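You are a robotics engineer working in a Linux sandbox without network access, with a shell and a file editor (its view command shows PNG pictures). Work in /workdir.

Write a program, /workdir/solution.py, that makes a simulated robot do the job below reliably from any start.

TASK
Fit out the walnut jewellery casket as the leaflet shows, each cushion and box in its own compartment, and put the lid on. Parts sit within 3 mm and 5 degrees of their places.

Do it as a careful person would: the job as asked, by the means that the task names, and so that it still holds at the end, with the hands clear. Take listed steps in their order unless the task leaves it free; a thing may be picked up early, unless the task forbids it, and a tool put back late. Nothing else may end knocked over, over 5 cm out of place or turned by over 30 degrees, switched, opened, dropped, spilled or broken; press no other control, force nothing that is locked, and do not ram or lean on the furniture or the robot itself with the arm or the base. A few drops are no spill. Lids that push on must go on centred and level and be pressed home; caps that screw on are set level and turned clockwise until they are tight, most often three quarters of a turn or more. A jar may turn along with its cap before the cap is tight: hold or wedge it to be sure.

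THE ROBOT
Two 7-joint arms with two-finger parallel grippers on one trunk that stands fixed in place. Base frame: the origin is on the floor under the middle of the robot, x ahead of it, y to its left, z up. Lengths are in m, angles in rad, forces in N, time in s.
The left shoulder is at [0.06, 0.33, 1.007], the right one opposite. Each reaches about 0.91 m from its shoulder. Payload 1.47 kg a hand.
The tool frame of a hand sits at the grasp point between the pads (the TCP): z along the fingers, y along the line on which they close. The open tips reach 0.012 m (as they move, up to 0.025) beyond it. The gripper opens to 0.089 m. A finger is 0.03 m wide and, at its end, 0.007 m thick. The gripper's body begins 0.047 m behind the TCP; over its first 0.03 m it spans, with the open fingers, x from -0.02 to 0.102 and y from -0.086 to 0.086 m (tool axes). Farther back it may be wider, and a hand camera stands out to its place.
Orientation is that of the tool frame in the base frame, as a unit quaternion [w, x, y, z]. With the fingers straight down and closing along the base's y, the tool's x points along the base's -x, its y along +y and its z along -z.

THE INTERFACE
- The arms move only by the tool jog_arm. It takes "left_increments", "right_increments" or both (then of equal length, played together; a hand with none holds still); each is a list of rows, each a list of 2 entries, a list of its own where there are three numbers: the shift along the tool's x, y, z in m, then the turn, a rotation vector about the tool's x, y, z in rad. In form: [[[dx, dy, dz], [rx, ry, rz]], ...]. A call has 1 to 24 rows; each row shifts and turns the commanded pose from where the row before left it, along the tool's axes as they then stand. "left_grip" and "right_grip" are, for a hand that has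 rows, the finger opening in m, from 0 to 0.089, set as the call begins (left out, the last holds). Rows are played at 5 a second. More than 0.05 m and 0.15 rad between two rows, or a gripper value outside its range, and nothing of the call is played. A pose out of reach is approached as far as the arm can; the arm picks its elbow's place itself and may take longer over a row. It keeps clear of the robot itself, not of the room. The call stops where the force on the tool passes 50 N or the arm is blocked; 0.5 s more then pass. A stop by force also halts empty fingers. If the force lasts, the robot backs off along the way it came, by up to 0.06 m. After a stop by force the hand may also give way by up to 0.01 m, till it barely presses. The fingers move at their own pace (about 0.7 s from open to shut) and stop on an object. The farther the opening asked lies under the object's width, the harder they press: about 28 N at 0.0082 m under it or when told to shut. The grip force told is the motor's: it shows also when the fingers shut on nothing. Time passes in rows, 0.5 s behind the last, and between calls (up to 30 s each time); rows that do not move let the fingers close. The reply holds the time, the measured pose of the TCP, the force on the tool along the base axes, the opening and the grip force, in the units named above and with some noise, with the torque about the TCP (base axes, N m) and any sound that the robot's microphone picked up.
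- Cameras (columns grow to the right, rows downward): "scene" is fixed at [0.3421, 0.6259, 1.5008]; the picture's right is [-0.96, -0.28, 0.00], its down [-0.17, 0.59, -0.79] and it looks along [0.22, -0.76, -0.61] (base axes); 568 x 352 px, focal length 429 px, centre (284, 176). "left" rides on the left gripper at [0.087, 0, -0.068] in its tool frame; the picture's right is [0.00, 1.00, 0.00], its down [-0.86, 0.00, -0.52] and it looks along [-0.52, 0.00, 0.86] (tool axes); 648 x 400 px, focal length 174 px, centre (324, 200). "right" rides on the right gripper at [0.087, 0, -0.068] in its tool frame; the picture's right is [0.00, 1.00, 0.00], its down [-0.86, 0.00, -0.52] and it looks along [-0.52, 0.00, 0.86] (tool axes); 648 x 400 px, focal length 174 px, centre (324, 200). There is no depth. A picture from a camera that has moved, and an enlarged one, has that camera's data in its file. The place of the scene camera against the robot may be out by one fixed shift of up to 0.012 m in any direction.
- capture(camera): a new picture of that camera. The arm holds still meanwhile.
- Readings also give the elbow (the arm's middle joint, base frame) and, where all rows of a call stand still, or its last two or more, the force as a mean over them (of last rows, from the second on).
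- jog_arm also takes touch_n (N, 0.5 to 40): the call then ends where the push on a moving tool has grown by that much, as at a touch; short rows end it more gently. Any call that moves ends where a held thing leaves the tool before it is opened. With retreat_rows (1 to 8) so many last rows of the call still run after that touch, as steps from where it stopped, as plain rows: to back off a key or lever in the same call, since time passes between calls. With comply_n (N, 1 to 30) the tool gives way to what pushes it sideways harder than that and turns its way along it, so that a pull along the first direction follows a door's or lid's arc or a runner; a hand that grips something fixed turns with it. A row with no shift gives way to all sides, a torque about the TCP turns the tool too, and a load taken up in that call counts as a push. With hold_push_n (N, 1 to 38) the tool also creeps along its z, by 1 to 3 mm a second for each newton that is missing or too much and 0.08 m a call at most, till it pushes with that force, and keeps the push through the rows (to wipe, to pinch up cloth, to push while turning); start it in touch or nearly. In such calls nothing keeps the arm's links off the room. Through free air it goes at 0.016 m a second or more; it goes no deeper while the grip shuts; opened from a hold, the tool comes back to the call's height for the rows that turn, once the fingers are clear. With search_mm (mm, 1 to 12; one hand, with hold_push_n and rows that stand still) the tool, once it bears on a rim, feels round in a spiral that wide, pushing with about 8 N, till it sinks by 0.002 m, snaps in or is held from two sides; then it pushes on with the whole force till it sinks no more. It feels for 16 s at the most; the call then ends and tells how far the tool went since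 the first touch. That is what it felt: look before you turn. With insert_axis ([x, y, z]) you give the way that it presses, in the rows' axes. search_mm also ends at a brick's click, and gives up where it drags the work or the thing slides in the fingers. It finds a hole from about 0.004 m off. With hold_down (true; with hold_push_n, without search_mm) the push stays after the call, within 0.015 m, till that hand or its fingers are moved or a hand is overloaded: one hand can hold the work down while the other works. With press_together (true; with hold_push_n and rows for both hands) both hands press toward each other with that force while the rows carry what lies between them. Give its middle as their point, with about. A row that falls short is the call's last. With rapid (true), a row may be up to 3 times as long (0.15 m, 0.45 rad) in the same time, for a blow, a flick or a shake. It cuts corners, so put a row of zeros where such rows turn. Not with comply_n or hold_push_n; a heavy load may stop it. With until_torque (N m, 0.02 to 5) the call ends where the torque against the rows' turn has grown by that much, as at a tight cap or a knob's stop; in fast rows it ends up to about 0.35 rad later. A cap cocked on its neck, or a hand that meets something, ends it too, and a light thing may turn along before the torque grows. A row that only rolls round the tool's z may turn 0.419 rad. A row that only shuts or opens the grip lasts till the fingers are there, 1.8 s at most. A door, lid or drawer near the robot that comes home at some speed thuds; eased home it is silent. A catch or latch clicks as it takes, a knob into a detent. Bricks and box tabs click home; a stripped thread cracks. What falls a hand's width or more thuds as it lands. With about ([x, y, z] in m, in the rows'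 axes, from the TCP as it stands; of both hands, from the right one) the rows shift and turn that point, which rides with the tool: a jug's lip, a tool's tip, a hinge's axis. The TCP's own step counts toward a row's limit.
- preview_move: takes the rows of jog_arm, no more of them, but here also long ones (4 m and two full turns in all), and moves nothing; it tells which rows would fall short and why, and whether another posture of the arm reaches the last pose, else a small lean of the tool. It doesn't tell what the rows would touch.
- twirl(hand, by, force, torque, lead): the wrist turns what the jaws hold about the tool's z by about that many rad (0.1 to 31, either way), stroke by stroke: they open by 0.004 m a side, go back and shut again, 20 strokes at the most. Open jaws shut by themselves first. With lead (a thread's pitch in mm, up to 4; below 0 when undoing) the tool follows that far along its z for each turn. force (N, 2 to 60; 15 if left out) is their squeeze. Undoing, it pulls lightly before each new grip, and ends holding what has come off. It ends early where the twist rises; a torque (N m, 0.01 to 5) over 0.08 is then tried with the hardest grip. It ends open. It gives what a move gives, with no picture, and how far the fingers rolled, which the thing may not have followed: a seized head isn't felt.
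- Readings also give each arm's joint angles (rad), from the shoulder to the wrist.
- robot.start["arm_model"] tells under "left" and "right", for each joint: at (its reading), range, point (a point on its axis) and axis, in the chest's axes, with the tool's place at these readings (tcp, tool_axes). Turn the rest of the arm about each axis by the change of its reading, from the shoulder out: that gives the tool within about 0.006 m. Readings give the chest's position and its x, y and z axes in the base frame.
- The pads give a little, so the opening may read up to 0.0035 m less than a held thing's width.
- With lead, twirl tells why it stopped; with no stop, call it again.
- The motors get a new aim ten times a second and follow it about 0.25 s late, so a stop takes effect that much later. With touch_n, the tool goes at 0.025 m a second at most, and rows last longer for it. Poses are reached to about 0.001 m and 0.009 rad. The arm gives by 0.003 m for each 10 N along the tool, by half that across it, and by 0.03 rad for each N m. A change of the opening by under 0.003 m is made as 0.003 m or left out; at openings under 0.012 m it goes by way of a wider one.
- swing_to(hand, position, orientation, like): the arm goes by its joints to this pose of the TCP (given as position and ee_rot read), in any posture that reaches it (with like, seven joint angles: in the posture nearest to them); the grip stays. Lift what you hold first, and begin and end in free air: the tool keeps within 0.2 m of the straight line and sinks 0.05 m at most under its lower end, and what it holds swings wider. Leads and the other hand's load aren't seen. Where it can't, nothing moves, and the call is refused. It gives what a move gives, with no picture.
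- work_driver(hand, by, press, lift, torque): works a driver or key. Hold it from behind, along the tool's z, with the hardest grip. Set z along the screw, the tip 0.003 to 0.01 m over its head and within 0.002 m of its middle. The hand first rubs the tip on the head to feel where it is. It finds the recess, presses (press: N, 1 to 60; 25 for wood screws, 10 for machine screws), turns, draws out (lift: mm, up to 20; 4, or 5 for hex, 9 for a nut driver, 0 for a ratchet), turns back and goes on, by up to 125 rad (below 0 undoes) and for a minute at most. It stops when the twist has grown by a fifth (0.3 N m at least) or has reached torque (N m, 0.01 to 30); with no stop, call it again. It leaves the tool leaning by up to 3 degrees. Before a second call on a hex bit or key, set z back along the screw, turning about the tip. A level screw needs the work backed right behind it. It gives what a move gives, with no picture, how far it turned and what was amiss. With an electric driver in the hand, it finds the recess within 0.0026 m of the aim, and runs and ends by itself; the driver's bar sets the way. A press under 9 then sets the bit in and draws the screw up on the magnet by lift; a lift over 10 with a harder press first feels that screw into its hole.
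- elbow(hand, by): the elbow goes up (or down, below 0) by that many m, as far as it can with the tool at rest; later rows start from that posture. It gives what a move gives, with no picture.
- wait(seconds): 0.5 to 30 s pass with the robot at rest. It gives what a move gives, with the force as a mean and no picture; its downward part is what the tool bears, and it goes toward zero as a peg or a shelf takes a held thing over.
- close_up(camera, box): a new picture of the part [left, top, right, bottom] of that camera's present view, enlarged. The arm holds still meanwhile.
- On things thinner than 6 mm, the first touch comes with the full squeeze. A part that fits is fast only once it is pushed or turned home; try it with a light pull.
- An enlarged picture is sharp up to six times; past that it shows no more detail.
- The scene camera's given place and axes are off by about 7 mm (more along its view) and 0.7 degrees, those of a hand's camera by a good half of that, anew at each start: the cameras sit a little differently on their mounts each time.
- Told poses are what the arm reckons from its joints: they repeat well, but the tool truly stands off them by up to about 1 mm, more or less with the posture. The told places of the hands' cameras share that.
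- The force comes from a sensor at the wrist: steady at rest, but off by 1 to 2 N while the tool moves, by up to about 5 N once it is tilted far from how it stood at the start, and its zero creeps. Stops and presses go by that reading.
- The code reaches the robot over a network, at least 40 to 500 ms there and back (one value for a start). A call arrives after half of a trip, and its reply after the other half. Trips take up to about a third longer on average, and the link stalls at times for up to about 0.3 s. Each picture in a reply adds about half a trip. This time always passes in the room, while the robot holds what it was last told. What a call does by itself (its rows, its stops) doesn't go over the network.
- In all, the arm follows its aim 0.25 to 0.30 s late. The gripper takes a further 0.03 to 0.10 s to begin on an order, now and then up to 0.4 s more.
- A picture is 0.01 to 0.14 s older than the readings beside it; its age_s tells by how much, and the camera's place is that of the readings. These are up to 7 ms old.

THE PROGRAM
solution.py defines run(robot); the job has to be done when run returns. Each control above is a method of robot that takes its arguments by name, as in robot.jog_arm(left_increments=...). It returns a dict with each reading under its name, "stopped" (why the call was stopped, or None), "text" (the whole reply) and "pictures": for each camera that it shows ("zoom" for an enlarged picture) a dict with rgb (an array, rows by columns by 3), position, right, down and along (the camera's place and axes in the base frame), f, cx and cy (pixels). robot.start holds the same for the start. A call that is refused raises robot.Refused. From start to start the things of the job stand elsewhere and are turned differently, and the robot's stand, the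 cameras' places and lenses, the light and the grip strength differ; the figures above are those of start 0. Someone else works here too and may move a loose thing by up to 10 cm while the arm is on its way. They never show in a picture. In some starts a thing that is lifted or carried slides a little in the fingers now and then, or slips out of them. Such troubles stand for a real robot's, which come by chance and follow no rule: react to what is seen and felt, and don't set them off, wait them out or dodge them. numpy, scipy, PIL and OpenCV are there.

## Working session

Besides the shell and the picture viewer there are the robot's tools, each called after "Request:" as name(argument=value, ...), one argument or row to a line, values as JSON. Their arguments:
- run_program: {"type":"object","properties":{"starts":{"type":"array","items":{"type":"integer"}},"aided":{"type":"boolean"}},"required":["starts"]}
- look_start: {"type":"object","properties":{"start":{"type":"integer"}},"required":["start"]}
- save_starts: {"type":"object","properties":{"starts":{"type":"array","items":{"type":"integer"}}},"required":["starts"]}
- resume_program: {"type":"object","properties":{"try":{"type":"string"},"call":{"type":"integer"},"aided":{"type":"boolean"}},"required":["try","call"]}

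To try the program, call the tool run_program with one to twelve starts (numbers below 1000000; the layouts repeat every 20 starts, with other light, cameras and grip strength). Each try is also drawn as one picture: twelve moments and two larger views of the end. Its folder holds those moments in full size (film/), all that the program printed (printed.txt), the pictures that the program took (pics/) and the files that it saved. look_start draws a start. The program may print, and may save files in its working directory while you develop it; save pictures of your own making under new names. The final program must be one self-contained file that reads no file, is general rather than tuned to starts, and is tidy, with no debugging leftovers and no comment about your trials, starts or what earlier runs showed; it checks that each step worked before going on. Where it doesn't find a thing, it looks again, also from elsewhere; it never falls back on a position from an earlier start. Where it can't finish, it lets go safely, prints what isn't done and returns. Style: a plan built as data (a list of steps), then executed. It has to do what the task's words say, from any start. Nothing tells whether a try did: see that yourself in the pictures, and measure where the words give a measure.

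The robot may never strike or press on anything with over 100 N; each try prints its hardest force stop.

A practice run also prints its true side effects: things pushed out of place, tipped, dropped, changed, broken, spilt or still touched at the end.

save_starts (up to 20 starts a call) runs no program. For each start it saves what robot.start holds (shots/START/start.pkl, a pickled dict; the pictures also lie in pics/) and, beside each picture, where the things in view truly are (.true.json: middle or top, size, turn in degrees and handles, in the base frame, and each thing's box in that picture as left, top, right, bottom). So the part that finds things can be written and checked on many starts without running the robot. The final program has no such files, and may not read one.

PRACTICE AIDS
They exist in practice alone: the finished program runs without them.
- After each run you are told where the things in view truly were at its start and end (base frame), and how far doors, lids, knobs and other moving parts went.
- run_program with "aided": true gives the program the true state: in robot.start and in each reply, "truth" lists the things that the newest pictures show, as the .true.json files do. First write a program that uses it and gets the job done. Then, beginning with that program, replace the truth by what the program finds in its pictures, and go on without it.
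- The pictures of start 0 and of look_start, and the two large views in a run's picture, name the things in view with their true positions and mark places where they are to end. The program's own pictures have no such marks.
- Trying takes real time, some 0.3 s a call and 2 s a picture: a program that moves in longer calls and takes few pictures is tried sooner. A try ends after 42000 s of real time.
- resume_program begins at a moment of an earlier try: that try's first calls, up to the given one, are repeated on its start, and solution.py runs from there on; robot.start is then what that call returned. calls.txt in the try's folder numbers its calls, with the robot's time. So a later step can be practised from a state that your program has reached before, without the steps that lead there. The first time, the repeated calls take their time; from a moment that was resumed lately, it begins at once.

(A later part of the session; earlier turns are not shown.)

```bash
cd /workdir && cat src/job.py
```

```text
# --------------------------------------------------------------------------
# The job
# --------------------------------------------------------------------------

@dataclass
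class Step:
    kind: Kind
    where: str
    place: tuple        # of the part's foot, in mm in the casket's frame
    turn: float = 0     # in degrees
    push: float = 0     # the force with which it is pressed home, in N

    def __str__(self):
        return f"{self.kind.name}, {self.where}"

    def goal(self, bench):
        return bench.casket.pose @ flat(np.multiply(self.place, MM), self.turn * DEG)


FRONT, BACK = -31.25, 31.25
PLAN = [
    Step(LONG_DIVIDER, "lengthwise", (0, 0, FLOOR), 90),
    Step(SHORT_DIVIDER, "right slots", (0, -50, FLOOR)),
    Step(SHORT_DIVIDER, "middle slots", (0, 0, FLOOR)),
    Step(SHORT_DIVIDER, "left slots", (0, 50, FLOOR)),
    Step(BLUE_CUSHION, "back right", (BACK, -75, FLOOR)),
    Step(BLUE_CUSHION, "front right", (FRONT, -75, FLOOR)),
    Step(RED_CUSHION, "back left", (BACK, 75, FLOOR)),
    Step(RED_CUSHION, "front left", (FRONT, 75, FLOOR)),
    Step(TEAL_BOX, "front, second from the left", (FRONT, 25, FLOOR)),
    Step(YELLOW_BOX, "back, third from the left", (BACK, -25, FLOOR)),
    Step(WHITE_BOX, "back, second from the left", (BACK, 25, FLOOR)),
    Step(LID, "on the rim", (0, 0, RIM - LID_LIP), push=20),
]

SMALL_KINDS = (RED_CUSHION, BLUE_CUSHION, TEAL_BOX, YELLOW_BOX, WHITE_BOX)
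ALL_KINDS = (LID, *SMALL_KINDS, LONG_DIVIDER, SHORT_DIVIDER)
SURVEY = [block((-150, 130), y, (0,)) for y in ((90, 440), (-140, 140), (-490, -140))]
OUTSKIRTS = [block((-190, 200), y, (0,)) for y in ((-620, -280), (-330, 10), (-10, 330), (250, 590))]
NUDGES = [(0, 0), (0.7, 0), (-0.7, 0), (0, 0.7), (0, -0.7), (1.4, 0), (-1.4, 0)]
SLIDES = [(along, 0, up, 0, tip, 0) for tip in (0, 6, -6, 14, -14)
          for along, up in ((0, 0), (0, -4), (5, 0), (-5, 0))]
GUIDED = {"divider": 5, "cushion": 24, "box": 10, "lid": 3.8}     # mm; from here on, its seat guides a part
DIVIDER_ENTRY = [(-0.9, 41, 5), (-0.9, 35.5, 5), (1.4, 35.5, 5), (1.4, 35.4, 5), (1.4, 30.5, 5), (0.5, 22, 0),
                 (0.5, -2.5, 0)]
TRIES = 8


def entry_path(kind, grasp):
    """The poses through which a part goes from over the rim into its place.

    A divider dips in with the end by the fingers first and backs that end
    against the wall, so that its far end cannot catch on the rim.
    """
    if kind.form != "divider":
        mouth = (LID_LIP if kind is LID else RIM - FLOOR) + 3
        return [grasp.goal @ frame(height * UP) for height in (mouth * MM, grasp.drop or -2.5 * MM)]
    near = np.copysign(kind.corners[:, 0].max(), grasp.tool[0, 3])
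    return [grasp.goal @ frame((near + np.sign(near) * back * MM, 0, height * MM), rot([0, rise * MM / near / 2, 0]))
            @ frame((-near, 0, 0)) for back, height, rise in DIVIDER_ENTRY]


class Fitter:
    def __init__(self, robot):
        self.arms = [Arm(robot, "right"), Arm(robot, "left")]
        self.bench = None
        self.held = None        # the part in the hand
        self.grasp = None
        self.in_hand = None     # its pose in the tool frame
        self.taken_from = None
        self.in_work = None     # the part last touched, until it is known to lie well

    # Getting ready

    def prepare(self):
        for arm in self.arms:
            arm.unwind()
            arm.set_white_balance()
        stock = {kind: sum(step.kind is kind for step in PLAN) for kind in ALL_KINDS}
        self.bench = Bench(self.locate_casket(), stock)
        self.locate_leaflet()
        for arm in self.arms:
            self.calibrate(arm)
        for area in SURVEY:
            self.scan(area, ALL_KINDS, 0.26)
        self.bench.note_holders()

    def locate_casket(self):
        arm = self.arms[0]
        for eye in ((0.57, 0.02, 1.12), (0.6, 0.12, 1.14), (0.6, -0.12, 1.14), (0.52, 0, 1.2)):
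            arm.move(arm.aimed(eye, hand_rotation(0, 25 * DEG)))
            base = find_casket(arm.look())
            if base is not None:
                return base
        raise Trouble("the casket was not found")

    def locate_leaflet(self):
        arm, bench = self.arms[0], self.bench
        for eye in ((-40, 0, 260), (-60, -80, 300), (-60, 60, 300)):
            self.travel(arm, arm.aimed(bench.at(*eye), hand_rotation(yaw_of(bench.base), 28 * DEG)))
            if bench.find_leaflet(arm.look()):
                return

    def calibrate(self, arm):
        bench, casket_views, finger_views = self.bench, [], []
        for x, y, heading, lean in ((-60, 10, 30, 30), (-100, 40, -20, 8), (-20, 40, -80, 30)):
            self.travel(arm, bench.base @ frame((x * MM, y * MM * arm.sign, 0.11),
                                                hand_rotation(heading * DEG * arm.sign, lean * DEG)))
            casket_views.append(arm.look(apply(bench.base, slab(80, 118, 0, RIM))))
        self.travel(arm, bench.base @ frame((0, -0.01 * arm.sign, 0.09), hand_rotation(-60 * DEG * arm.sign, 30 * DEG)))
        for gap in (15, 50):
            arm.set_grip(gap * MM)
            finger_views.append(arm.look(apply(arm.pose, slab(24, gap / 2 + 16, -14, 32))))
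        base = fit_mount(arm, bench.base, casket_views, finger_views)
        if arm is self.arms[0]:
            bench.base = bench.casket.pose = base
        arm.correction = bench.base @ inv(base)
        arm.rest()

    # Moving about

    def other(self, arm):
        return self.arms[arm is self.arms[0]]

    def nearest_arm(self, point):
        return min(self.arms, key=lambda arm: np.linalg.norm(arm.shoulder - point))

    def carry_height(self):
        """How high the held part goes: clear of the rim even if it has tipped in the fingers."""
        corners = apply(self.in_hand, self.held.kind.corners) - 0.02 * UP
        return (RIM + 9) * MM + 0.17 * np.linalg.norm(corners, axis=1).max()

    def travel(self, arm, goal, grip=None):
        """Go up, across and down to a pose, clear of everything on the bench."""
        gap, other = max(arm.gap, grip or 0), self.other(arm)
        holder = self.held and self.grasp.arm
        carried = holder is arm
        lowest = apply(self.in_hand, self.held.kind.skin) if carried else hand_skin(round(gap / MM))[0]
        level = self.carry_height() if carried else (RIM + 16) * MM
        solids = self.bench.obstacles(carried and self.held)
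        if holder is other:
            solids += hand_solids(other.pose, other.gap)
        if arm.skew > 0.9 and not carried:
            self.park(arm)

        def raised(pose, height):
            return shifted(pose, UP * max(0, height - self.bench.local(apply(pose, lowest))[:, 2].min()))

        def risk(route):
            poses = [pose for leg in zip(route, route[1:]) for pose in arm.between(*leg)][:-1]
            room = min([0.01] + [min(hand_clearance(pose, gap, solids), clearance(apply(pose, lowest), solids))
                                 for pose in poses])
            return (0.01 - room) / 0.005 + max([1] + [arm.strain(pose) for pose in poses]) - 1

        routes = []
        for rise, retreat in itertools.product((0, 0.04), (0, 0.04, 0.08, 0.15)):
            first, last = raised(arm.pose, level + rise), raised(goal, level + rise)
            way = arm.between(first, last)
            route = [first, shifted(way[(len(way) - 1) // 2], (-retreat, 0, 0)), last]
            routes.append((risk(route), route))
            if routes[-1][0] <= 0:
                break
        least, route = min(routes, key=lambda option: option[0])
        if least > 2:
            raise Trouble(f"there is no clear way for the {arm.side} arm")
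        in_the_way = min(np.linalg.norm(pose[:2, 3] - other.pose[:2, 3]) for pose in route) < 0.25 \
            or arm.sign * (goal[1, 3] - other.pose[1, 3]) < 0.18
        if in_the_way and holder is not other:
            self.park(other)
        if grip is not None and np.linalg.norm(route[0][:3, 3] - arm.pose[:3, 3]) > 2 * MM:
            arm.move(route[0])
        arm.move(*route, goal, grip=grip, step=0.02 if carried else 0.035, turn=0.1 if carried else 0.14)

    def park(self, arm):
        if np.linalg.norm(arm.pose[:3, 3] - arm.parking[:3, 3]) > 0.02:
            lifted = shifted(arm.pose, UP * max(0, 0.12 - self.bench.local(arm.pose[:3, 3])[2]))
            back = (arm.parking[:3, 3] - lifted[:3, 3]) * 0.3
            arm.move(lifted, shifted(lifted, back), arm.parking, step=0.04, turn=0.14)
        if arm.skew > 0.2:
            arm.square_up()

    def go_over(self, arm, eye):
        """Bring a camera to a point above the bench, or as near to it as the arm can."""
        inward = (arm.shoulder - eye) * (1, 1, 0)
        solids = self.bench.obstacles()
        for short, lean, turn in itertools.product(np.arange(0, 0.3, 0.025), (26, 34, 16), (0, 30, -30)):
            heading = (arm.outward(eye) + yaw_of(self.bench.base)) / 2 + turn * DEG
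            pose = arm.aimed(eye + short * inward / np.linalg.norm(inward), hand_rotation(heading, lean * DEG))
            if arm.strain(pose) < 0.95 and hand_clearance(pose, FULL_OPEN, solids) > 15 * MM:
                return self.travel(arm, pose, FULL_OPEN)
        raise Trouble(f"the {arm.side} camera cannot get over the bench")

    def watcher(self, arm):
        """The other arm, brought to where it sees the casket from its own side."""
        other = self.other(arm)
        rotation = self.bench.base[:3, :3] @ rot([-20 * DEG * other.sign, 0, 0]) @ hand_rotation(0, 30 * DEG)
        pose = other.aimed(self.bench.at(-130, 330 * other.sign, 260), rotation)
        if np.linalg.norm(pose[:3, 3] - other.pose[:3, 3]) > 0.01:
            self.travel(other, pose, FULL_OPEN)
        return other

    # Finding and measuring

    def scan(self, area, kinds, height, arm=None):
        """Look at an area of the casket's frame from two places. Gives the parts found there."""
        middle = apply(self.bench.base, area.mean(axis=0))
        arm = arm or self.nearest_arm(middle)
        shown = area + np.sign(area - area.mean(axis=0)) * (0.04, 0.04, 0) + 0.02 * UP
        views = []
        for offset in ((-0.06, -0.035 * arm.sign, height), (0, 0.035 * arm.sign, height)):
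            self.go_over(arm, middle + offset)
            views.append(arm.look(apply(self.bench.base, shown)))
        return self.bench.update(views, area, kinds)

    def hunt(self, kind, near, margin):
        """Look from four sides for a part that lies anyhow, within `margin` mm of a point. Gives it, or None."""
        bench, arm, views = self.bench, self.nearest_arm(near), []
        x, y, _ = bench.local(near) / MM
        half = margin + kind.corners[:, :2].max() / MM
        xs, ys = np.clip((x - half, x + half), -200, 240), (y - half, y + half)
        for back, aside in ((100, -70), (100, 70), (0, 60), (0, -60)):
            self.go_over(arm, bench.at(x - back, y + aside, 200 + margin / 3))
            views.append(arm.look(apply(bench.base, block(xs, ys, (0, RIM)))))
        hints = [seat for seat in self.open_seats(kind) if np.linalg.norm(seat[:3, 3] - near) < margin * MM]
        pose = find_stray(views, kind, bench, block(xs, ys, (-16, 110)), hints)
        if pose is None:
            return None
        bench.things.append(Thing(kind, pose, stray=True))
        return bench.things[-1]

    def inspect(self, thing, arm):
        """Look closely at where a part was last seen. Gives it as it lies now, or None."""
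        if thing.stray:
            self.bench.things.remove(thing)
            return self.hunt(thing.kind, thing.middle, 45)
        corners = self.bench.local(thing.corners) / MM
        area = block(*zip(corners.min(axis=0)[:2] - 35, corners.max(axis=0)[:2] + 35), (0,))
        found = self.scan(area, dict.fromkeys((*SMALL_KINDS, thing.kind)), 0.2, arm)
        if thing in self.bench.things:
            self.bench.things.remove(thing)
        return min((other for other in found if other.kind is thing.kind),
                   key=lambda other: np.linalg.norm(other.middle - thing.middle), default=None)

    def handiest(self, kind, goal):
        """The loose part to take next, and the arm for it. One that lies on the casket comes first."""
        choices = []
        for thing in self.bench.loose(kind):
            grasp = choose_grasp(self.bench, self.arms, thing, goal)
            clear_of_casket = not any(map(self.bench.in_casket, apply(thing.pose, kind.skin)))
            choices.append(((clear_of_casket, grasp.cost if grasp else np.inf), thing, grasp and grasp.arm))
        return min(choices, key=lambda choice: choice[0])[1:]

    def find(self, kind, goal):
        """A loose part of this kind, freshly measured. The search widens until one is found."""
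        bench, last_seen, areas = self.bench, goal[:3, 3], SURVEY + OUTSKIRTS
        for _ in range(16):
            if bench.loose(kind):
                thing, arm = self.handiest(kind, goal)
                fresh = self.inspect(thing, arm)
                if fresh:
                    return fresh
                if np.linalg.norm(thing.middle - last_seen) > 10 * MM:
                    self.hunt(kind, thing.middle, 120)
                last_seen = thing.middle
            elif areas:
                areas.sort(key=lambda area: -np.linalg.norm(area.mean(axis=0) - bench.local(last_seen)))
                area = areas.pop()
                self.scan(area, ALL_KINDS, 0.26)
                if not bench.loose(kind):
                    self.hunt(kind, apply(bench.base, area.mean(axis=0)), 150)
        raise Hopeless(f"no {kind.name} was found")

    def still_there(self, arm, thing):
        """Measure a part from close by. False if it is not where it was."""
        view = arm.look(thing.corners)
        view.hand += hand_solids(self.other(arm).pose, self.other(arm).gap)
        spread = (2, 2, 2 if self.held else 0.4, 0.3, 0.3, 2)
        fit = fit_outline([view], thing.kind.patches, thing.pose, spread, self.bench.screens(thing),
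                          about=frame(thing.middle))
        if fit.quality > 0.55:
            thing.pose = fit.pose
        return fit.quality > 0.55

    def casket_views(self, arm, thing):
        """Pictures of the casket and a part from both hands, their poses set right by the casket."""
        bench, casket, views, qualities = self.bench, self.bench.casket, [], []
        for viewer in [arm] if thing.kind is LID else [arm, self.watcher(arm)]:
            view = viewer.look(np.vstack([casket.corners, thing.corners]))
            if viewer is not arm:
                view.hand += hand_solids(arm.pose, arm.gap)
            fit = fit_outline([view], CASKET.patches, casket.pose, (2, 2, 2, 0.2, 0.2, 0.5),
                              bench.parts(thing) + thing.solids(), about=casket.pose @ RIM_CENTRE)
            qualities += [fit.quality] * int(fit.seen > 0.3)
            if fit.quality > 0.6:
                view.pose = casket.pose @ inv(fit.pose) @ view.pose
            if fit.quality > 0.6 or viewer is arm:
                views.append(view)
        if max(qualities, default=1) < 0.5:
            raise Trouble("the casket is not where it was")
        return views

    def check_casket(self):
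        """Look at the casket from two places, and follow it if it has shifted."""
        bench, casket, views = self.bench, self.bench.casket, []
        arm = self.nearest_arm(casket.middle)
        for offset in ((-0.07, -0.04, 0.23), (0, 0.04, 0.23)):
            self.go_over(arm, casket.middle + offset)
            views.append(arm.look(apply(casket.pose, slab(130, 170, 0, RIM))))
        pose = refind_casket(views, casket.pose, bench.parts())
        if pose is not None and np.abs(casket.offsets(pose)).max() > 2.5 * MM:
            bench.move_casket(pose)

    # Handling

    def take(self, thing, grasp):
        """Close the fingers on a part, having seen that it is between them."""
        arm = grasp.arm
        self.travel(arm, grasp.at(thing.pose, 0.03), grasp.opening)
        if not self.still_there(arm, thing):
            raise Trouble(f"the {thing.kind.name} is not where it was")
        arm.lower_to(grasp.at(thing.pose, 0.02), (5, 0))
        if arm.feel(grasp.at(thing.pose), force=4, step=3 * MM) \
                and np.linalg.norm((arm.pose - grasp.at(thing.pose))[:3, 3]) > 1.5 * MM:
            raise Trouble(f"the fingers met something at the {thing.kind.name}")
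        if not self.still_there(arm, thing):
            raise Trouble(f"the {thing.kind.name} is not between the fingers")
        arm.move(grasp.at(thing.pose))
        arm.set_grip(grasp.width - 8.5 * MM)
        if abs(arm.gap - grasp.width) > 3 * MM:
            arm.set_grip(grasp.opening)
            raise Trouble(f"the fingers did not close on the {thing.kind.name}")
        self.held, self.grasp, self.in_hand = thing, grasp, inv(grasp.tool)

    def pick(self, thing, grasp):
        self.take(thing, grasp)
        self.in_work, self.taken_from = thing, thing.pose
        grasp.arm.move(shifted(grasp.arm.pose, 0.02 * UP), step=0.005)

    def hand_over(self, second):
        """Hold the part out, and take it with the other hand."""
        first, thing = self.grasp, self.held
        self.travel(first.arm, first.goal @ inv(self.in_hand))
        self.measure_held(loose=True)
        self.travel(second.arm, second.at(thing.pose, 0.08), second.opening)
        try:
            self.take(thing, second)
            first.arm.set_grip(first.width + 10 * MM)
        finally:
            idle = first if self.grasp is second else second
            idle.arm.move(shifted(idle.arm.pose, thing.pose[:3, :3] @ idle.way * 0.08), step=0.01)
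            self.park(idle.arm)

    def measure_held(self, loose=False):
        """Find how the part has slid between the pads; if it is held `loose`, also how it has rolled."""
        grasp, arm, thing = self.grasp, self.grasp.arm, self.held
        if arm.gap < grasp.width - 3 * MM:
            raise Trouble(f"the {thing.kind.name} has left the fingers")
        thing.pose = arm.pose @ self.in_hand
        views = self.casket_views(arm, thing)
        closing, up = np.array([0, -1, 0]), grasp.way @ grasp.tool[:3, :3]
        pads = arm.pose @ frame(0.02 * UP, np.column_stack([np.cross(closing, up), closing, up]))
        pivot = inv(thing.pose) @ pads
        spread = (3, 1.5, 3, 10 if loose else 0.1, 4, 0.5 if thing.kind.form in ("divider", "cushion") else 5)
        starts = [(pads @ from_twist(UNITS * slide) @ inv(pivot), spread) for slide in SLIDES]
        screens = self.bench.screens(thing)
        fit = best_fit(views, thing.kind.patches, starts, screens, 0.72, pivot)
        fit = fit_outline(views, thing.kind.patches, fit.pose, spread, screens, (1, 0.7, 0.5), fit.pose @ pivot)
        if fit.quality < 0.5:
            raise Trouble(f"the {thing.kind.name} does not show in the fingers")
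        thing.pose, self.in_hand = fit.pose, inv(arm.pose) @ fit.pose

    def line_up(self, pose):
        """Bring the held part to a pose over the casket, by sight."""
        arm, thing = self.grasp.arm, self.held
        for _ in range(3):
            arm.lower_to(pose @ inv(self.in_hand), (9, 6, 3, 0))
            self.measure_held()
            if np.abs(thing.offsets(pose))[:, :2].max() < 0.8 * MM:
                break
        if thing.offsets(pose)[:, 2].mean() > 3 * MM:
            raise Trouble(f"something is in the way of the {thing.kind.name}")

    def insert(self):
        """Lower the held part into its place, or at least so far that its seat guides it."""
        arm, grasp, kind = self.grasp.arm, self.grasp, self.held.kind
        above = shifted(entry_path(kind, grasp)[0], (self.carry_height() - (RIM + 3) * MM) * UP)
        self.travel(arm, above @ inv(self.in_hand))
        self.measure_held()
        for nudge in NUDGES:
            mouth, *way_in = [pose @ frame((*np.multiply(nudge, MM), 0)) for pose in entry_path(kind, grasp)]
            self.line_up(mouth)
            arm.feel(*(pose @ inv(self.in_hand) for pose in way_in), force=8 if kind.form == "divider" else 5)
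            if (arm.pose @ self.in_hand - grasp.goal)[2, 3] < max(GUIDED[kind.form] * MM, grasp.drop + 1.5 * MM):
                return
            arm.move(mouth @ inv(self.in_hand), step=0.005)
        raise Trouble(f"the {kind.name} does not go in")

    def put_down(self, pose):
        arm = self.grasp.arm
        self.travel(arm, shifted(pose, 0.035 * UP) @ inv(self.in_hand))
        arm.feel(shifted(pose, -5 * MM * UP) @ inv(self.in_hand), force=4)

    def release(self):
        arm, thing = self.grasp.arm, self.held
        thing.pose, self.held = arm.pose @ self.in_hand, None
        arm.set_grip(self.grasp.width + RELEASE_PLAY)
        arm.rise(0.045)

    def measure_seated(self, arm, thing, goal):
        """Find how a part lies that was let go at its goal."""
        divider = thing.kind.form == "divider"
        spread = (0.2 if divider else 3, 3, 6, 5, 5, 3)     # a divider's ends are hidden in the slots
        lies = [(0, 0), (8, 0), (16, 0), (24, 0)] + [(12, 7), (12, -7), (18, 14), (18, -14)] * divider
        starts = [(goal @ from_twist(UNITS * (0, 0, height, 0, pitch, 0)), spread) for height, pitch in lies]
        views = self.casket_views(arm, Thing(thing.kind, goal))
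        fit = best_fit(views, thing.kind.crown or thing.kind.patches, starts, self.bench.screens(thing), 0.7)
        if fit.quality < (0.55 if divider else 0.4):
            raise Trouble(f"the {thing.kind.name} does not show in its place")
        thing.pose = fit.pose

    def press(self, arm, thing, force):
        """Push a part down with the shut fingers, towards the side where it stands highest."""
        top = thing.kind.corners.max(axis=0)
        aside = 0.5 * top[:2] * np.sign(thing.pose[2, :2]) * (np.abs(thing.pose[2, :2]) * top[:2] > 0.7 * MM)
        spot = apply(thing.pose, (*(aside * (len(thing.kind.bulk) == 1)), top[2]))
        tips = hand_skin(0)[0] @ arm.pose[:3, :3].T
        tool = frame(spot - tips[tips[:, 2] < tips[:, 2].min() + MM].mean(axis=0), arm.pose[:3, :3])
        arm.move(shifted(tool, 0.015 * UP), grip=0)
        arm.feel(shifted(tool, -0.03 * UP), force=force)
        arm.rise(0.045)

    def confirm(self, arm, thing, goal, push):
        """See that a released part sits in its place, pressing it home if it needs a `push` or stands proud."""
        for force in (push, 6, 14, 25):
            if force:
                self.press(arm, thing, force)
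            self.measure_seated(arm, thing, goal)
            if thing.sits_at(goal):
                thing.pose, thing.placed = goal, True
                return
        raise Trouble(f"the {thing.kind.name} does not sit in its place")

    def empty_hands(self):
        """Lay down what is still held, and lift the hands clear."""
        if self.held:
            arm = self.grasp.arm
            arm.rest()
            if arm.gap > self.grasp.width - 3 * MM:
                arm.rise(0.04)
                place = set_down_place(self.bench, self.grasp, self.held)
                try:
                    self.put_down(self.taken_from if place is None else place)
                except Trouble:
                    arm.feel(shifted(arm.pose, -0.2 * UP), force=4, step=4 * MM)
            self.release()
        for arm in self.arms:
            height = self.bench.local(arm.pose[:3, 3])[2]
            if height < 0.09:
                arm.rise(0.1 - height)

    def recover(self):
        """After something went wrong, free the hands and see what became of the part."""
        self.empty_hands()
        thing, self.in_work = self.in_work, None
        if thing:
            self.bench.things.remove(thing)
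            self.hunt(thing.kind, thing.middle, 120)
            self.check_casket()

    # The steps

    def is_done(self, step):
        return any(thing.placed and thing.kind is step.kind
                   and np.allclose(thing.pose[:3, 3], step.goal(self.bench)[:3, 3]) for thing in self.bench.things)

    def open_seats(self, kind):
        return [step.goal(self.bench) for step in PLAN if step.kind is kind and not self.is_done(step)]

    def settle(self, thing, push):
        """Finish a part that has fallen into a place of its kind. False if it lies in none."""
        for seat, turn in itertools.product(self.open_seats(thing.kind), (np.eye(4), HALF_TURN)):
            seat = seat @ turn
            if thing.sits_at(seat) and not push:
                thing.pose, thing.placed = seat, True
                return True
            if np.all(np.abs(thing.offsets(seat)) < (5 * MM, 5 * MM, (GUIDED[thing.kind.form] + 2) * MM)):
                grasps = towards(seat, self.arms, top_holds(thing.kind))
                grasp = next(clear_at_goal(grasps, self.bench, thing.kind, self.bench.obstacles(thing)), grasps[0])
                self.travel(grasp.arm, grasp.at(grasp.goal, grasp.drop + 0.05), grasp.width + RELEASE_PLAY)
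                self.in_work = thing
                self.confirm(grasp.arm, thing, seat, push)
                return True
        return False

    def attempt(self, step):
        """Bring a part to its place, or else to where it is better to take."""
        goal = step.goal(self.bench)
        thing = self.find(step.kind, goal)
        if self.settle(thing, step.push):
            return
        grasps = choose_moves(self.bench, self.arms, thing, goal)
        if not grasps:
            raise Trouble(f"no hand can take the {thing.kind.name} from where it lies")
        self.pick(thing, grasps[0])
        if len(grasps) > 1:
            self.hand_over(grasps[1])
        if np.allclose(self.grasp.goal[:3, 3], goal[:3, 3]):
            self.insert()
            self.release()
            self.confirm(self.grasp.arm, thing, self.grasp.goal, step.push)
        else:
            self.put_down(self.grasp.goal)
            self.release()

    def carry_out(self, step):
        for number in range(TRIES):
            if self.is_done(step):
                return
            try:
                if number:
                    self.recover()
                self.attempt(step)
                self.in_work = None
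            except Trouble as trouble:
                print(f"{step}: {trouble}")
        if not self.is_done(step):
            raise Hopeless(f"gave up after {TRIES} tries")


def run(robot):
    fitter = Fitter(robot)
    todo = list(PLAN)
    try:
        fitter.prepare()
        while todo:
            fitter.carry_out(todo[0])
            todo.pop(0)
        print("The casket is fitted out and its lid is on.")
    except (Trouble, Hopeless, robot.Refused) as trouble:
        print(f"Stopped: {trouble}. Not done: {'; '.join(map(str, todo))}")
    if fitter.bench:
        fitter.empty_hands()
        for arm in fitter.arms:
            with contextlib.suppress(Trouble):
                fitter.park(arm)
```

```bash
cd /workdir && cat src/geo.py src/parts.py src/view.py
```

```text
import contextlib
import functools
import itertools
from dataclasses import dataclass, field, replace

import cv2
import numpy as np
from scipy.ndimage import gaussian_filter1d
from scipy.optimize import least_squares
from scipy.spatial.transform import Rotation

MM = 0.001
DEG = np.pi / 180
UP = np.array([0.0, 0.0, 1.0])
UNITS = np.array([MM, MM, MM, DEG, DEG, DEG])


# --------------------------------------------------------------------------
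# Rigid frames, as 4 x 4 matrices
# --------------------------------------------------------------------------

def rot(vector):
    return Rotation.from_rotvec(vector).as_matrix()


def rotvec(matrix):
    return Rotation.from_matrix(matrix).as_rotvec()


def frame(position=(0, 0, 0), rotation=None):
    result = np.eye(4)
    result[:3, 3] = position
    if rotation is not None:
        result[:3, :3] = rotation
    return result


def flat(position, yaw=0.0):
    return frame(position, rot(UP * yaw))


def inv(pose):
    return frame(-pose[:3, :3].T @ pose[:3, 3], pose[:3, :3].T)


def apply(pose, points):
    return np.asarray(points) @ pose[:3, :3].T + pose[:3, 3]


def shifted(pose, offset):
    return frame(offset) @ pose


def from_twist(twist):
    return frame(twist[:3], rot(twist[3:]))


def to_twist(pose):
    return np.r_[pose[:3, 3], rotvec(pose[:3, :3])]


def yaw_of(pose):
    return np.arctan2(pose[1, 0], pose[0, 0])


def tilt_of(pose):
    return np.arccos(np.clip(pose[2, 2], -1, 1))


def wrap(angle, period=2 * np.pi):
    return (angle + period / 2) % period - period / 2


def hand_rotation(heading, lean):
    """Fingers down, camera towards `heading`, wrist leaning back by `lean`."""
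    return rot(UP * heading) @ rot([0, -lean, 0]) @ np.diag([1.0, -1.0, -1.0])


def block(x, y, z):
    """Corners of a box that is given by three ranges in mm."""
    return np.array(list(itertools.product(x, y, z)), float) * MM


def lathe(rings, sides=20):
    """A convex solid round z, from (radius, height) pairs in mm."""
    turn = np.arange(sides) * 2 * np.pi / sides
    return np.vstack([np.c_[r * np.cos(turn), r * np.sin(turn), np.full(sides, z)]
                      for r, z in rings]) * MM


def skin_points(corners, spacing):
    """Points all over the surface of a block, at most `spacing` mm apart."""
    low, high = corners.min(axis=0), corners.max(axis=0)
    lines = [np.linspace(a, b, int((b - a) / MM / spacing) + 2) for a, b in zip(low, high)]
    points = np.stack(np.meshgrid(*lines), axis=-1).reshape(-1, 3)
    return points[((points == low) | (points == high)).any(axis=1)]
# --------------------------------------------------------------------------
# Shapes and colours. Measures are in mm, from the middle of a thing's foot.
# The casket's x runs away from the robot, its y to the robot's left.
# --------------------------------------------------------------------------

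class Solid:
    """A box in space, for questions of clearance and of what hides what."""

    def __init__(self, corners, pose=None):
        low, high = corners.min(axis=0), corners.max(axis=0)
        self.half = (high - low) / 2
        self.to_own = frame(-(high + low) / 2) @ (np.eye(4) if pose is None else inv(pose))

    def distance(self, points):
        beyond = np.abs(apply(self.to_own, points)) - self.half
        return np.linalg.norm(np.maximum(beyond, 0), axis=-1) + np.minimum(beyond.max(axis=-1), 0)


def hidden(points, solids, eye):
    """Which points have a solid between them and the eye."""
    frames = np.array([solid.to_own for solid in solids]).reshape(-1, 4, 4)
    half = np.array([solid.half for solid in solids]).reshape(-1, 3, 1) - 0.2 * MM
    origin = (frames @ np.r_[eye, 1])[:, :3, None]
    pace = 1 / (frames[:, :3, :3] @ (points - eye).T + 1e-12)
    middle, span = -origin * pace, half * np.abs(pace)
    enter, leave = (middle - span).max(axis=1), (middle + span).min(axis=1)
    return ((enter < leave) & (enter < 1) & (leave > 0)).any(axis=0)


def clearance(points, solids):
    """The least distance from any of the points to any of the solids, up to 5 cm."""
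    middle = points.mean(axis=0)
    radius = np.linalg.norm(points - middle, axis=1).max()
    return min([0.05] + [solid.distance(points).min() for solid in solids
                         if solid.distance(middle) < radius + 0.05])


# A tone is a weighted sum of the logarithms of red, green and blue. It is
# higher on the thing that it is made for than on what lies round that thing.
BRIGHT = (0, 1, 0)
DARK = (0, -1, 0)
MAPLE = (1, 0, -1)
WALNUT = (1, -1.5, 0)
LIT_WOOD = (1, 0, 0)
BRASS = (0, 0, -1)
RED = (0.7, -1, 0.3)
BLUE = (-0.3, -0.7, 1)
TEAL = (-1, 0.3, 0.7)
YELLOW = (0.2, 1, -1)
WHITE = (-0.3, 0, 1.3)


@dataclass
class Patch:
    """Convex bodies whose joint outline shows in a picture, by any one of the tones."""
    bodies: list
    tones: list
    contrast: float = 0.15
    fill: list = field(default_factory=list)        # alike in tone, but not outlined
    screens: list = field(default_factory=list)     # own boxes that may hide the outline


@dataclass
class Colour:
    """Ranges of hue (in degrees), saturation and value."""
    hue: tuple
    saturation: tuple
    value: tuple = (0.12, 2)

    def likeness(self, rgb):
        """For each pixel, from 0 to 1."""
        def within(level, low, high, soft):
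            return np.clip(0.5 + np.minimum(level - low, high - level) / soft, 0, 1)

        hue, saturation, value = cv2.split(cv2.cvtColor(rgb / 255, cv2.COLOR_RGB2HSV))
        hue = wrap(hue - np.mean(self.hue), 360) + np.mean(self.hue)
        pale = within(saturation, -1, 0.13, 0.06)
        return np.float32(np.maximum(within(hue, *self.hue, 8), pale)
                          * within(saturation, *self.saturation, 0.1) * within(value, *self.value, 0.1))


@dataclass(eq=False)
class Kind:
    name: str
    form: str
    patches: list
    face: list          # the blocks that show from above, all at one height
    bulk: list          # the blocks that it takes up
    colour: Colour
    marks: list = None  # where a groove, a notch or a knob tells its top from its foot
    crown: list = None  # the patches that still show in a compartment, if not all do

    @property
    def corners(self):
        return np.vstack(self.bulk)

    def skin(self):
        return np.vstack([skin_points(corners, 5) for corners in self.bulk])

    def core(self):
        """Points spread evenly through the body under the face."""
        shares = 0.1 + 0.8 * (np.arange(1, 25)[:, None] * (0.8192, 0.6710, 0.5497) % 1)
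        return np.array([face.max(axis=0) * share + face.min(axis=0) * (1, 1, 0) * (1 - share)
                         for face, share in zip(itertools.cycle(self.face), shares)])


RIM, FLOOR, LID_LIP, BOARD_THICKNESS = 44, 6, 6, 12
BOARD = block((-140, 90), (-430, 370), (-BOARD_THICKNESS, 0))


def ring(outer, inner, z):
    """The four bars of a rectangular frame, from its outer and inner half sizes."""
    return ([block((s * inner[0], s * outer[0]), (-outer[1], outer[1]), z) for s in (-1, 1)]
            + [block((-outer[0], outer[0]), (s * inner[1], s * outer[1]), z) for s in (-1, 1)])


def slab(half_x, half_y, *heights):
    return block((-half_x, half_x), (-half_y, half_y), heights)


def make_casket():
    def lining(wall, end, slots):
        cuts = [-end] + [at + s * 3.1 for at in slots for s in (-1, 1)] + [end]
        return [np.vstack([block((s * wall, s * (wall - 4)), (a, b), (FLOOR, RIM - 1.5)),
                           block((s * wall, s * (wall - 2.5)),
                                 (a + 1.5 * (a > -end), b - 1.5 * (b < end)), (RIM,))])
                for s in (-1, 1) for a, b in zip(cuts[::2], cuts[1::2])]

    panels = lining(64, 101.5, (-50, 0, 50)) + [p[:, [1, 0, 2]] for p in lining(101.5, 64, (0,))]
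    cream = Patch(panels, [BRIGHT], 0.25, [slab(64, 101.5, FLOOR)], ring((71, 108.5), (64, 101.5), (0, RIM)))
    return Kind("casket", "casket", [cream, Patch([slab(64, 101.5, RIM)], [BRIGHT], 0.25)], [slab(64, 101.5, RIM)],
                ring((71, 108.5), (60, 97.5), (0, RIM)) + [slab(71, 108.5, 0, FLOOR)],
                Colour((31, 100), (-1, 0.62), (0.2, 2)))


def make_divider(name, half, notches, web):
    """A divider runs along its x; `web` is the height range that its notches leave."""
    cuts = [-half] + [at + s * 3.2 for at in notches for s in (-1, 1)] + [half]
    spans = list(zip(cuts[::2], cuts[1::2]))
    bodies = [block(span, (-2.5, 2.5), (0, 30)) for span in spans] + [slab(half, 2.5, *web)]
    top = [block(span, (-2.5, 2.5), (30,)) for span in (spans if web[0] == 0 else [(-half, half)])]
    return Kind(name, "divider", [Patch(bodies, [BRIGHT, MAPLE], 0.06), Patch(top, [BRIGHT, MAPLE], 0.06)],
                top, [slab(half, 2.5, 0, 30)], Colour((32, 70), (0.05, 0.68), (0.2, 2)),
                [(x, 0, 15 + (depth if web[0] == 0 else -depth)) for x in notches for depth in (4, 8)])


def make_cushion(name, tone, colour):
    roll = lathe([(7.25, -21.5), (9.25, -19.5), (9.25, 19.5), (7.25, 21.5)], 24)[:, [0, 2, 1]]
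    rolls = [roll + np.array([x, 0, 20.25]) * MM for x in (-18.5, 0, 18.5)]
    foot = np.vstack([slab(27.75, 21.5, 1.5, 21), slab(26.25, 20, 0)])
    return Kind(name, "cushion", [Patch([foot] + rolls, [tone], 0.2)], [slab(27.75, 21.5, 20)],
                [slab(27.75, 21.5, 0, 29.5)], colour, list(itertools.product((-9.25, 9.25), (-10, 10), (25,))),
                [Patch(rolls, [tone, np.equal(tone, max(tone))])])


def make_box(name, tone, colour):
    top = np.vstack([slab(27.75, 21.5, 17), slab(23.75, 17.5, 19.5)])
    body = np.vstack([top, slab(27.75, 21.5, 1.8), slab(26, 19.7, 0)])
    knob = lathe([(6.4, 19.5), (6.4, 29.3), (5.2, 30.5)])
    patches = [Patch([body], [tone], 0.15, [knob]), Patch([top], [BRIGHT], 0.08, [knob]), Patch([knob], [BRASS], 0.2)]
    return Kind(name, "box", patches, [slab(27.75, 21.5, 17)],
                [slab(27.75, 21.5, 0, 19.5), slab(6.4, 6.4, 0, 30.5)], colour, [(-6, 0, 22), (6, 0, 22)])


def make_lid():
    top = ring((71, 108.5), (56, 93.5), (13,)) + [slab(56, 7, 13)]
    knob = slab(11, 11, 13, 36)
    return Kind("lid", "lid", [Patch(top, [WALNUT, LIT_WOOD], 0.1, screens=[knob])], top,
                [slab(71, 108.5, 0, 13), knob], Colour((0, 36), (0.42, 2), (0, 0.54)), [(-11, 0, 30), (11, 0, 30)])


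CASKET = make_casket()
LONG_DIVIDER = make_divider("long divider", 101, (-50, 0, 50), (0, 15))
SHORT_DIVIDER = make_divider("short divider", 63.5, (0,), (15.5, 30))
RED_CUSHION = make_cushion("red cushion", RED, Colour((-15, 11), (0.5, 2)))
BLUE_CUSHION = make_cushion("blue cushion", BLUE, Colour((205, 250), (0.33, 2)))
TEAL_BOX = make_box("teal box", TEAL, Colour((163, 200), (0.42, 2), (0.25, 2)))
YELLOW_BOX = make_box("yellow box", YELLOW, Colour((42, 68), (0.5, 2), (0.35, 2)))
WHITE_BOX = make_box("white box", WHITE, Colour((-200, 200), (-1, 0.24), (0.5, 2)))
LID = make_lid()
CASKET_WALLS = replace(CASKET, face=ring((71, 108.5), (64, 101.5), (RIM,)), colour=LID.colour)
PAPER_WHITE = Colour((-200, 200), (-1, 0.26), (0.3, 2))
MAT_GREEN = Colour((85, 160), (0.18, 0.5))


def finger_patch(gap):
    """The two fingers as the hand's camera sees them, in the tool frame."""
    inner, tip = gap / MM / 2 + 0.1, tip_length(gap) / MM

    def plate(half, y, back, front, radius):
        arc = np.linspace(0, np.pi / 2, 5)
        rounded = [(s * (half - radius + radius * np.cos(a)), side, tip + front - radius + radius * np.sin(a))
                   for s in (-1, 1) for side in y for a in arc]
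        return np.vstack([np.array(rounded) * MM, block((-half, half), y, (tip + back,))])

    bodies, links = [], []
    for s in (-1, 1):
        bodies += [plate(14.8, s * (inner + np.array([0, 2.0])), -38, -0.6, 3.0),
                   plate(16.0, s * (inner + np.array([2.0, 6.9])), -42, 1.3, 5.1),
                   plate(7.8, s * (inner + np.array([6.9, 13.9])), -45, -8.4, 4.0)]
        links.append(block((-17, 17), (s * (inner - 1), s * (inner + 22)), (tip - 75, tip - 33)))
    return Patch(bodies, [DARK], 0.3, links)


def hand_blocks(gap):
    """Boxes round the fingers and round the rest of the hand, in the tool frame."""
    inner, tip = gap / MM / 2, tip_length(gap) / MM
    fingers = []
    rest = [block((-24, 24), (-52, 52), (-80, -47)), block((-40, 40), (-52, 52), (-200, -80)),
            block((-62, -30), (-17, 17), (-125, -73)), block((70, 105), (-25, 25), (-95, -50))]
    for s in (-1, 1):
        fingers += [block((-16, 16), (s * inner, s * (inner + 7.2)), (tip - 42, tip)),
                    block((-8, 8), (s * inner, s * (inner + 14.2)), (tip - 42, tip - 8))]
        rest += [block((-17, 17), (s * (inner + 3), s * (inner + 20)), (tip - 56, tip - 38)),
                 block((-17, 17), (s * (inner + 12), s * min(inner + 51, 87)), (-85, tip - 54))]
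    return fingers, rest
# --------------------------------------------------------------------------
# Pictures
# --------------------------------------------------------------------------

def evenly_exposed(rgb):
    """Scale a picture so that the green mat, if it shows, is always equally bright."""
    coarse = np.ascontiguousarray(rgb[::4, ::4])
    mat = coarse[MAT_GREEN.likeness(coarse) > 0.5, 1]
    return rgb * np.float32(np.clip(92 / np.percentile(mat, 70), 0.6, 1.4)) if len(mat) > 400 else rgb


class View:
    """A picture from a hand's camera, with the hand's pose and opening."""

    def __init__(self, picture, arm=None):
        self.rgb = np.asarray(picture["rgb"], np.float32)
        self.size = np.array(self.rgb.shape[1::-1])
        self.focal = picture["f"]
        self.centre = np.array([picture["cx"], picture["cy"]]) - 0.5
        axes = np.column_stack([picture["right"], picture["down"], picture["along"]])
        self.told = frame(picture["position"], Rotation.from_matrix(axes).as_matrix())
        if arm is not None:
            self.rgb = evenly_exposed(self.rgb * arm.balance)
            self.tool = arm.correction @ self.told @ inv(arm.told_mount)
            self.pose = self.tool @ arm.mount
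            self.gap = arm.gap
            fingers, rest = hand_blocks(arm.gap)
            self.hand = [Solid(corners, self.tool) for corners in fingers + rest
                         if corners[:, 0].min() < 0]

    def pixels(self, in_camera):
        depth = np.maximum(in_camera[..., 2:], 0.005)
        return in_camera[..., :2] / depth * self.focal + self.centre

    def project(self, points):
        return self.pixels(apply(inv(self.pose), points))

    def shows(self, points, screens=()):
        """Which points are in the picture, with neither the hand nor a screen before them."""
        pixels = self.project(points)
        inside = np.all((pixels > 4) & (pixels < self.size - 5), axis=1)
        return inside & ~hidden(points, [*screens, *self.hand], self.pose[:3, 3])

    def colours(self, grid):
        pixels = np.float32(self.project(grid))
        return cv2.remap(cv2.GaussianBlur(self.rgb, (0, 0), 0.8), pixels[..., 0], pixels[..., 1],
                         cv2.INTER_LINEAR)

    def box_around(self, in_camera):
        """The part of the full picture, in its proportions, that holds these points."""
        pixels = np.clip(self.pixels(in_camera), 0, self.size)
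        low, high = pixels.min(axis=0) - 6, pixels.max(axis=0) + 6
        span = self.size * np.clip(((high - low) / self.size).max(), 1 / 6, 1)
        corner = np.clip((low + high - span) / 2, 0, self.size - span)
        return [int(round(value)) for value in (*corner, *(corner + span))]
```

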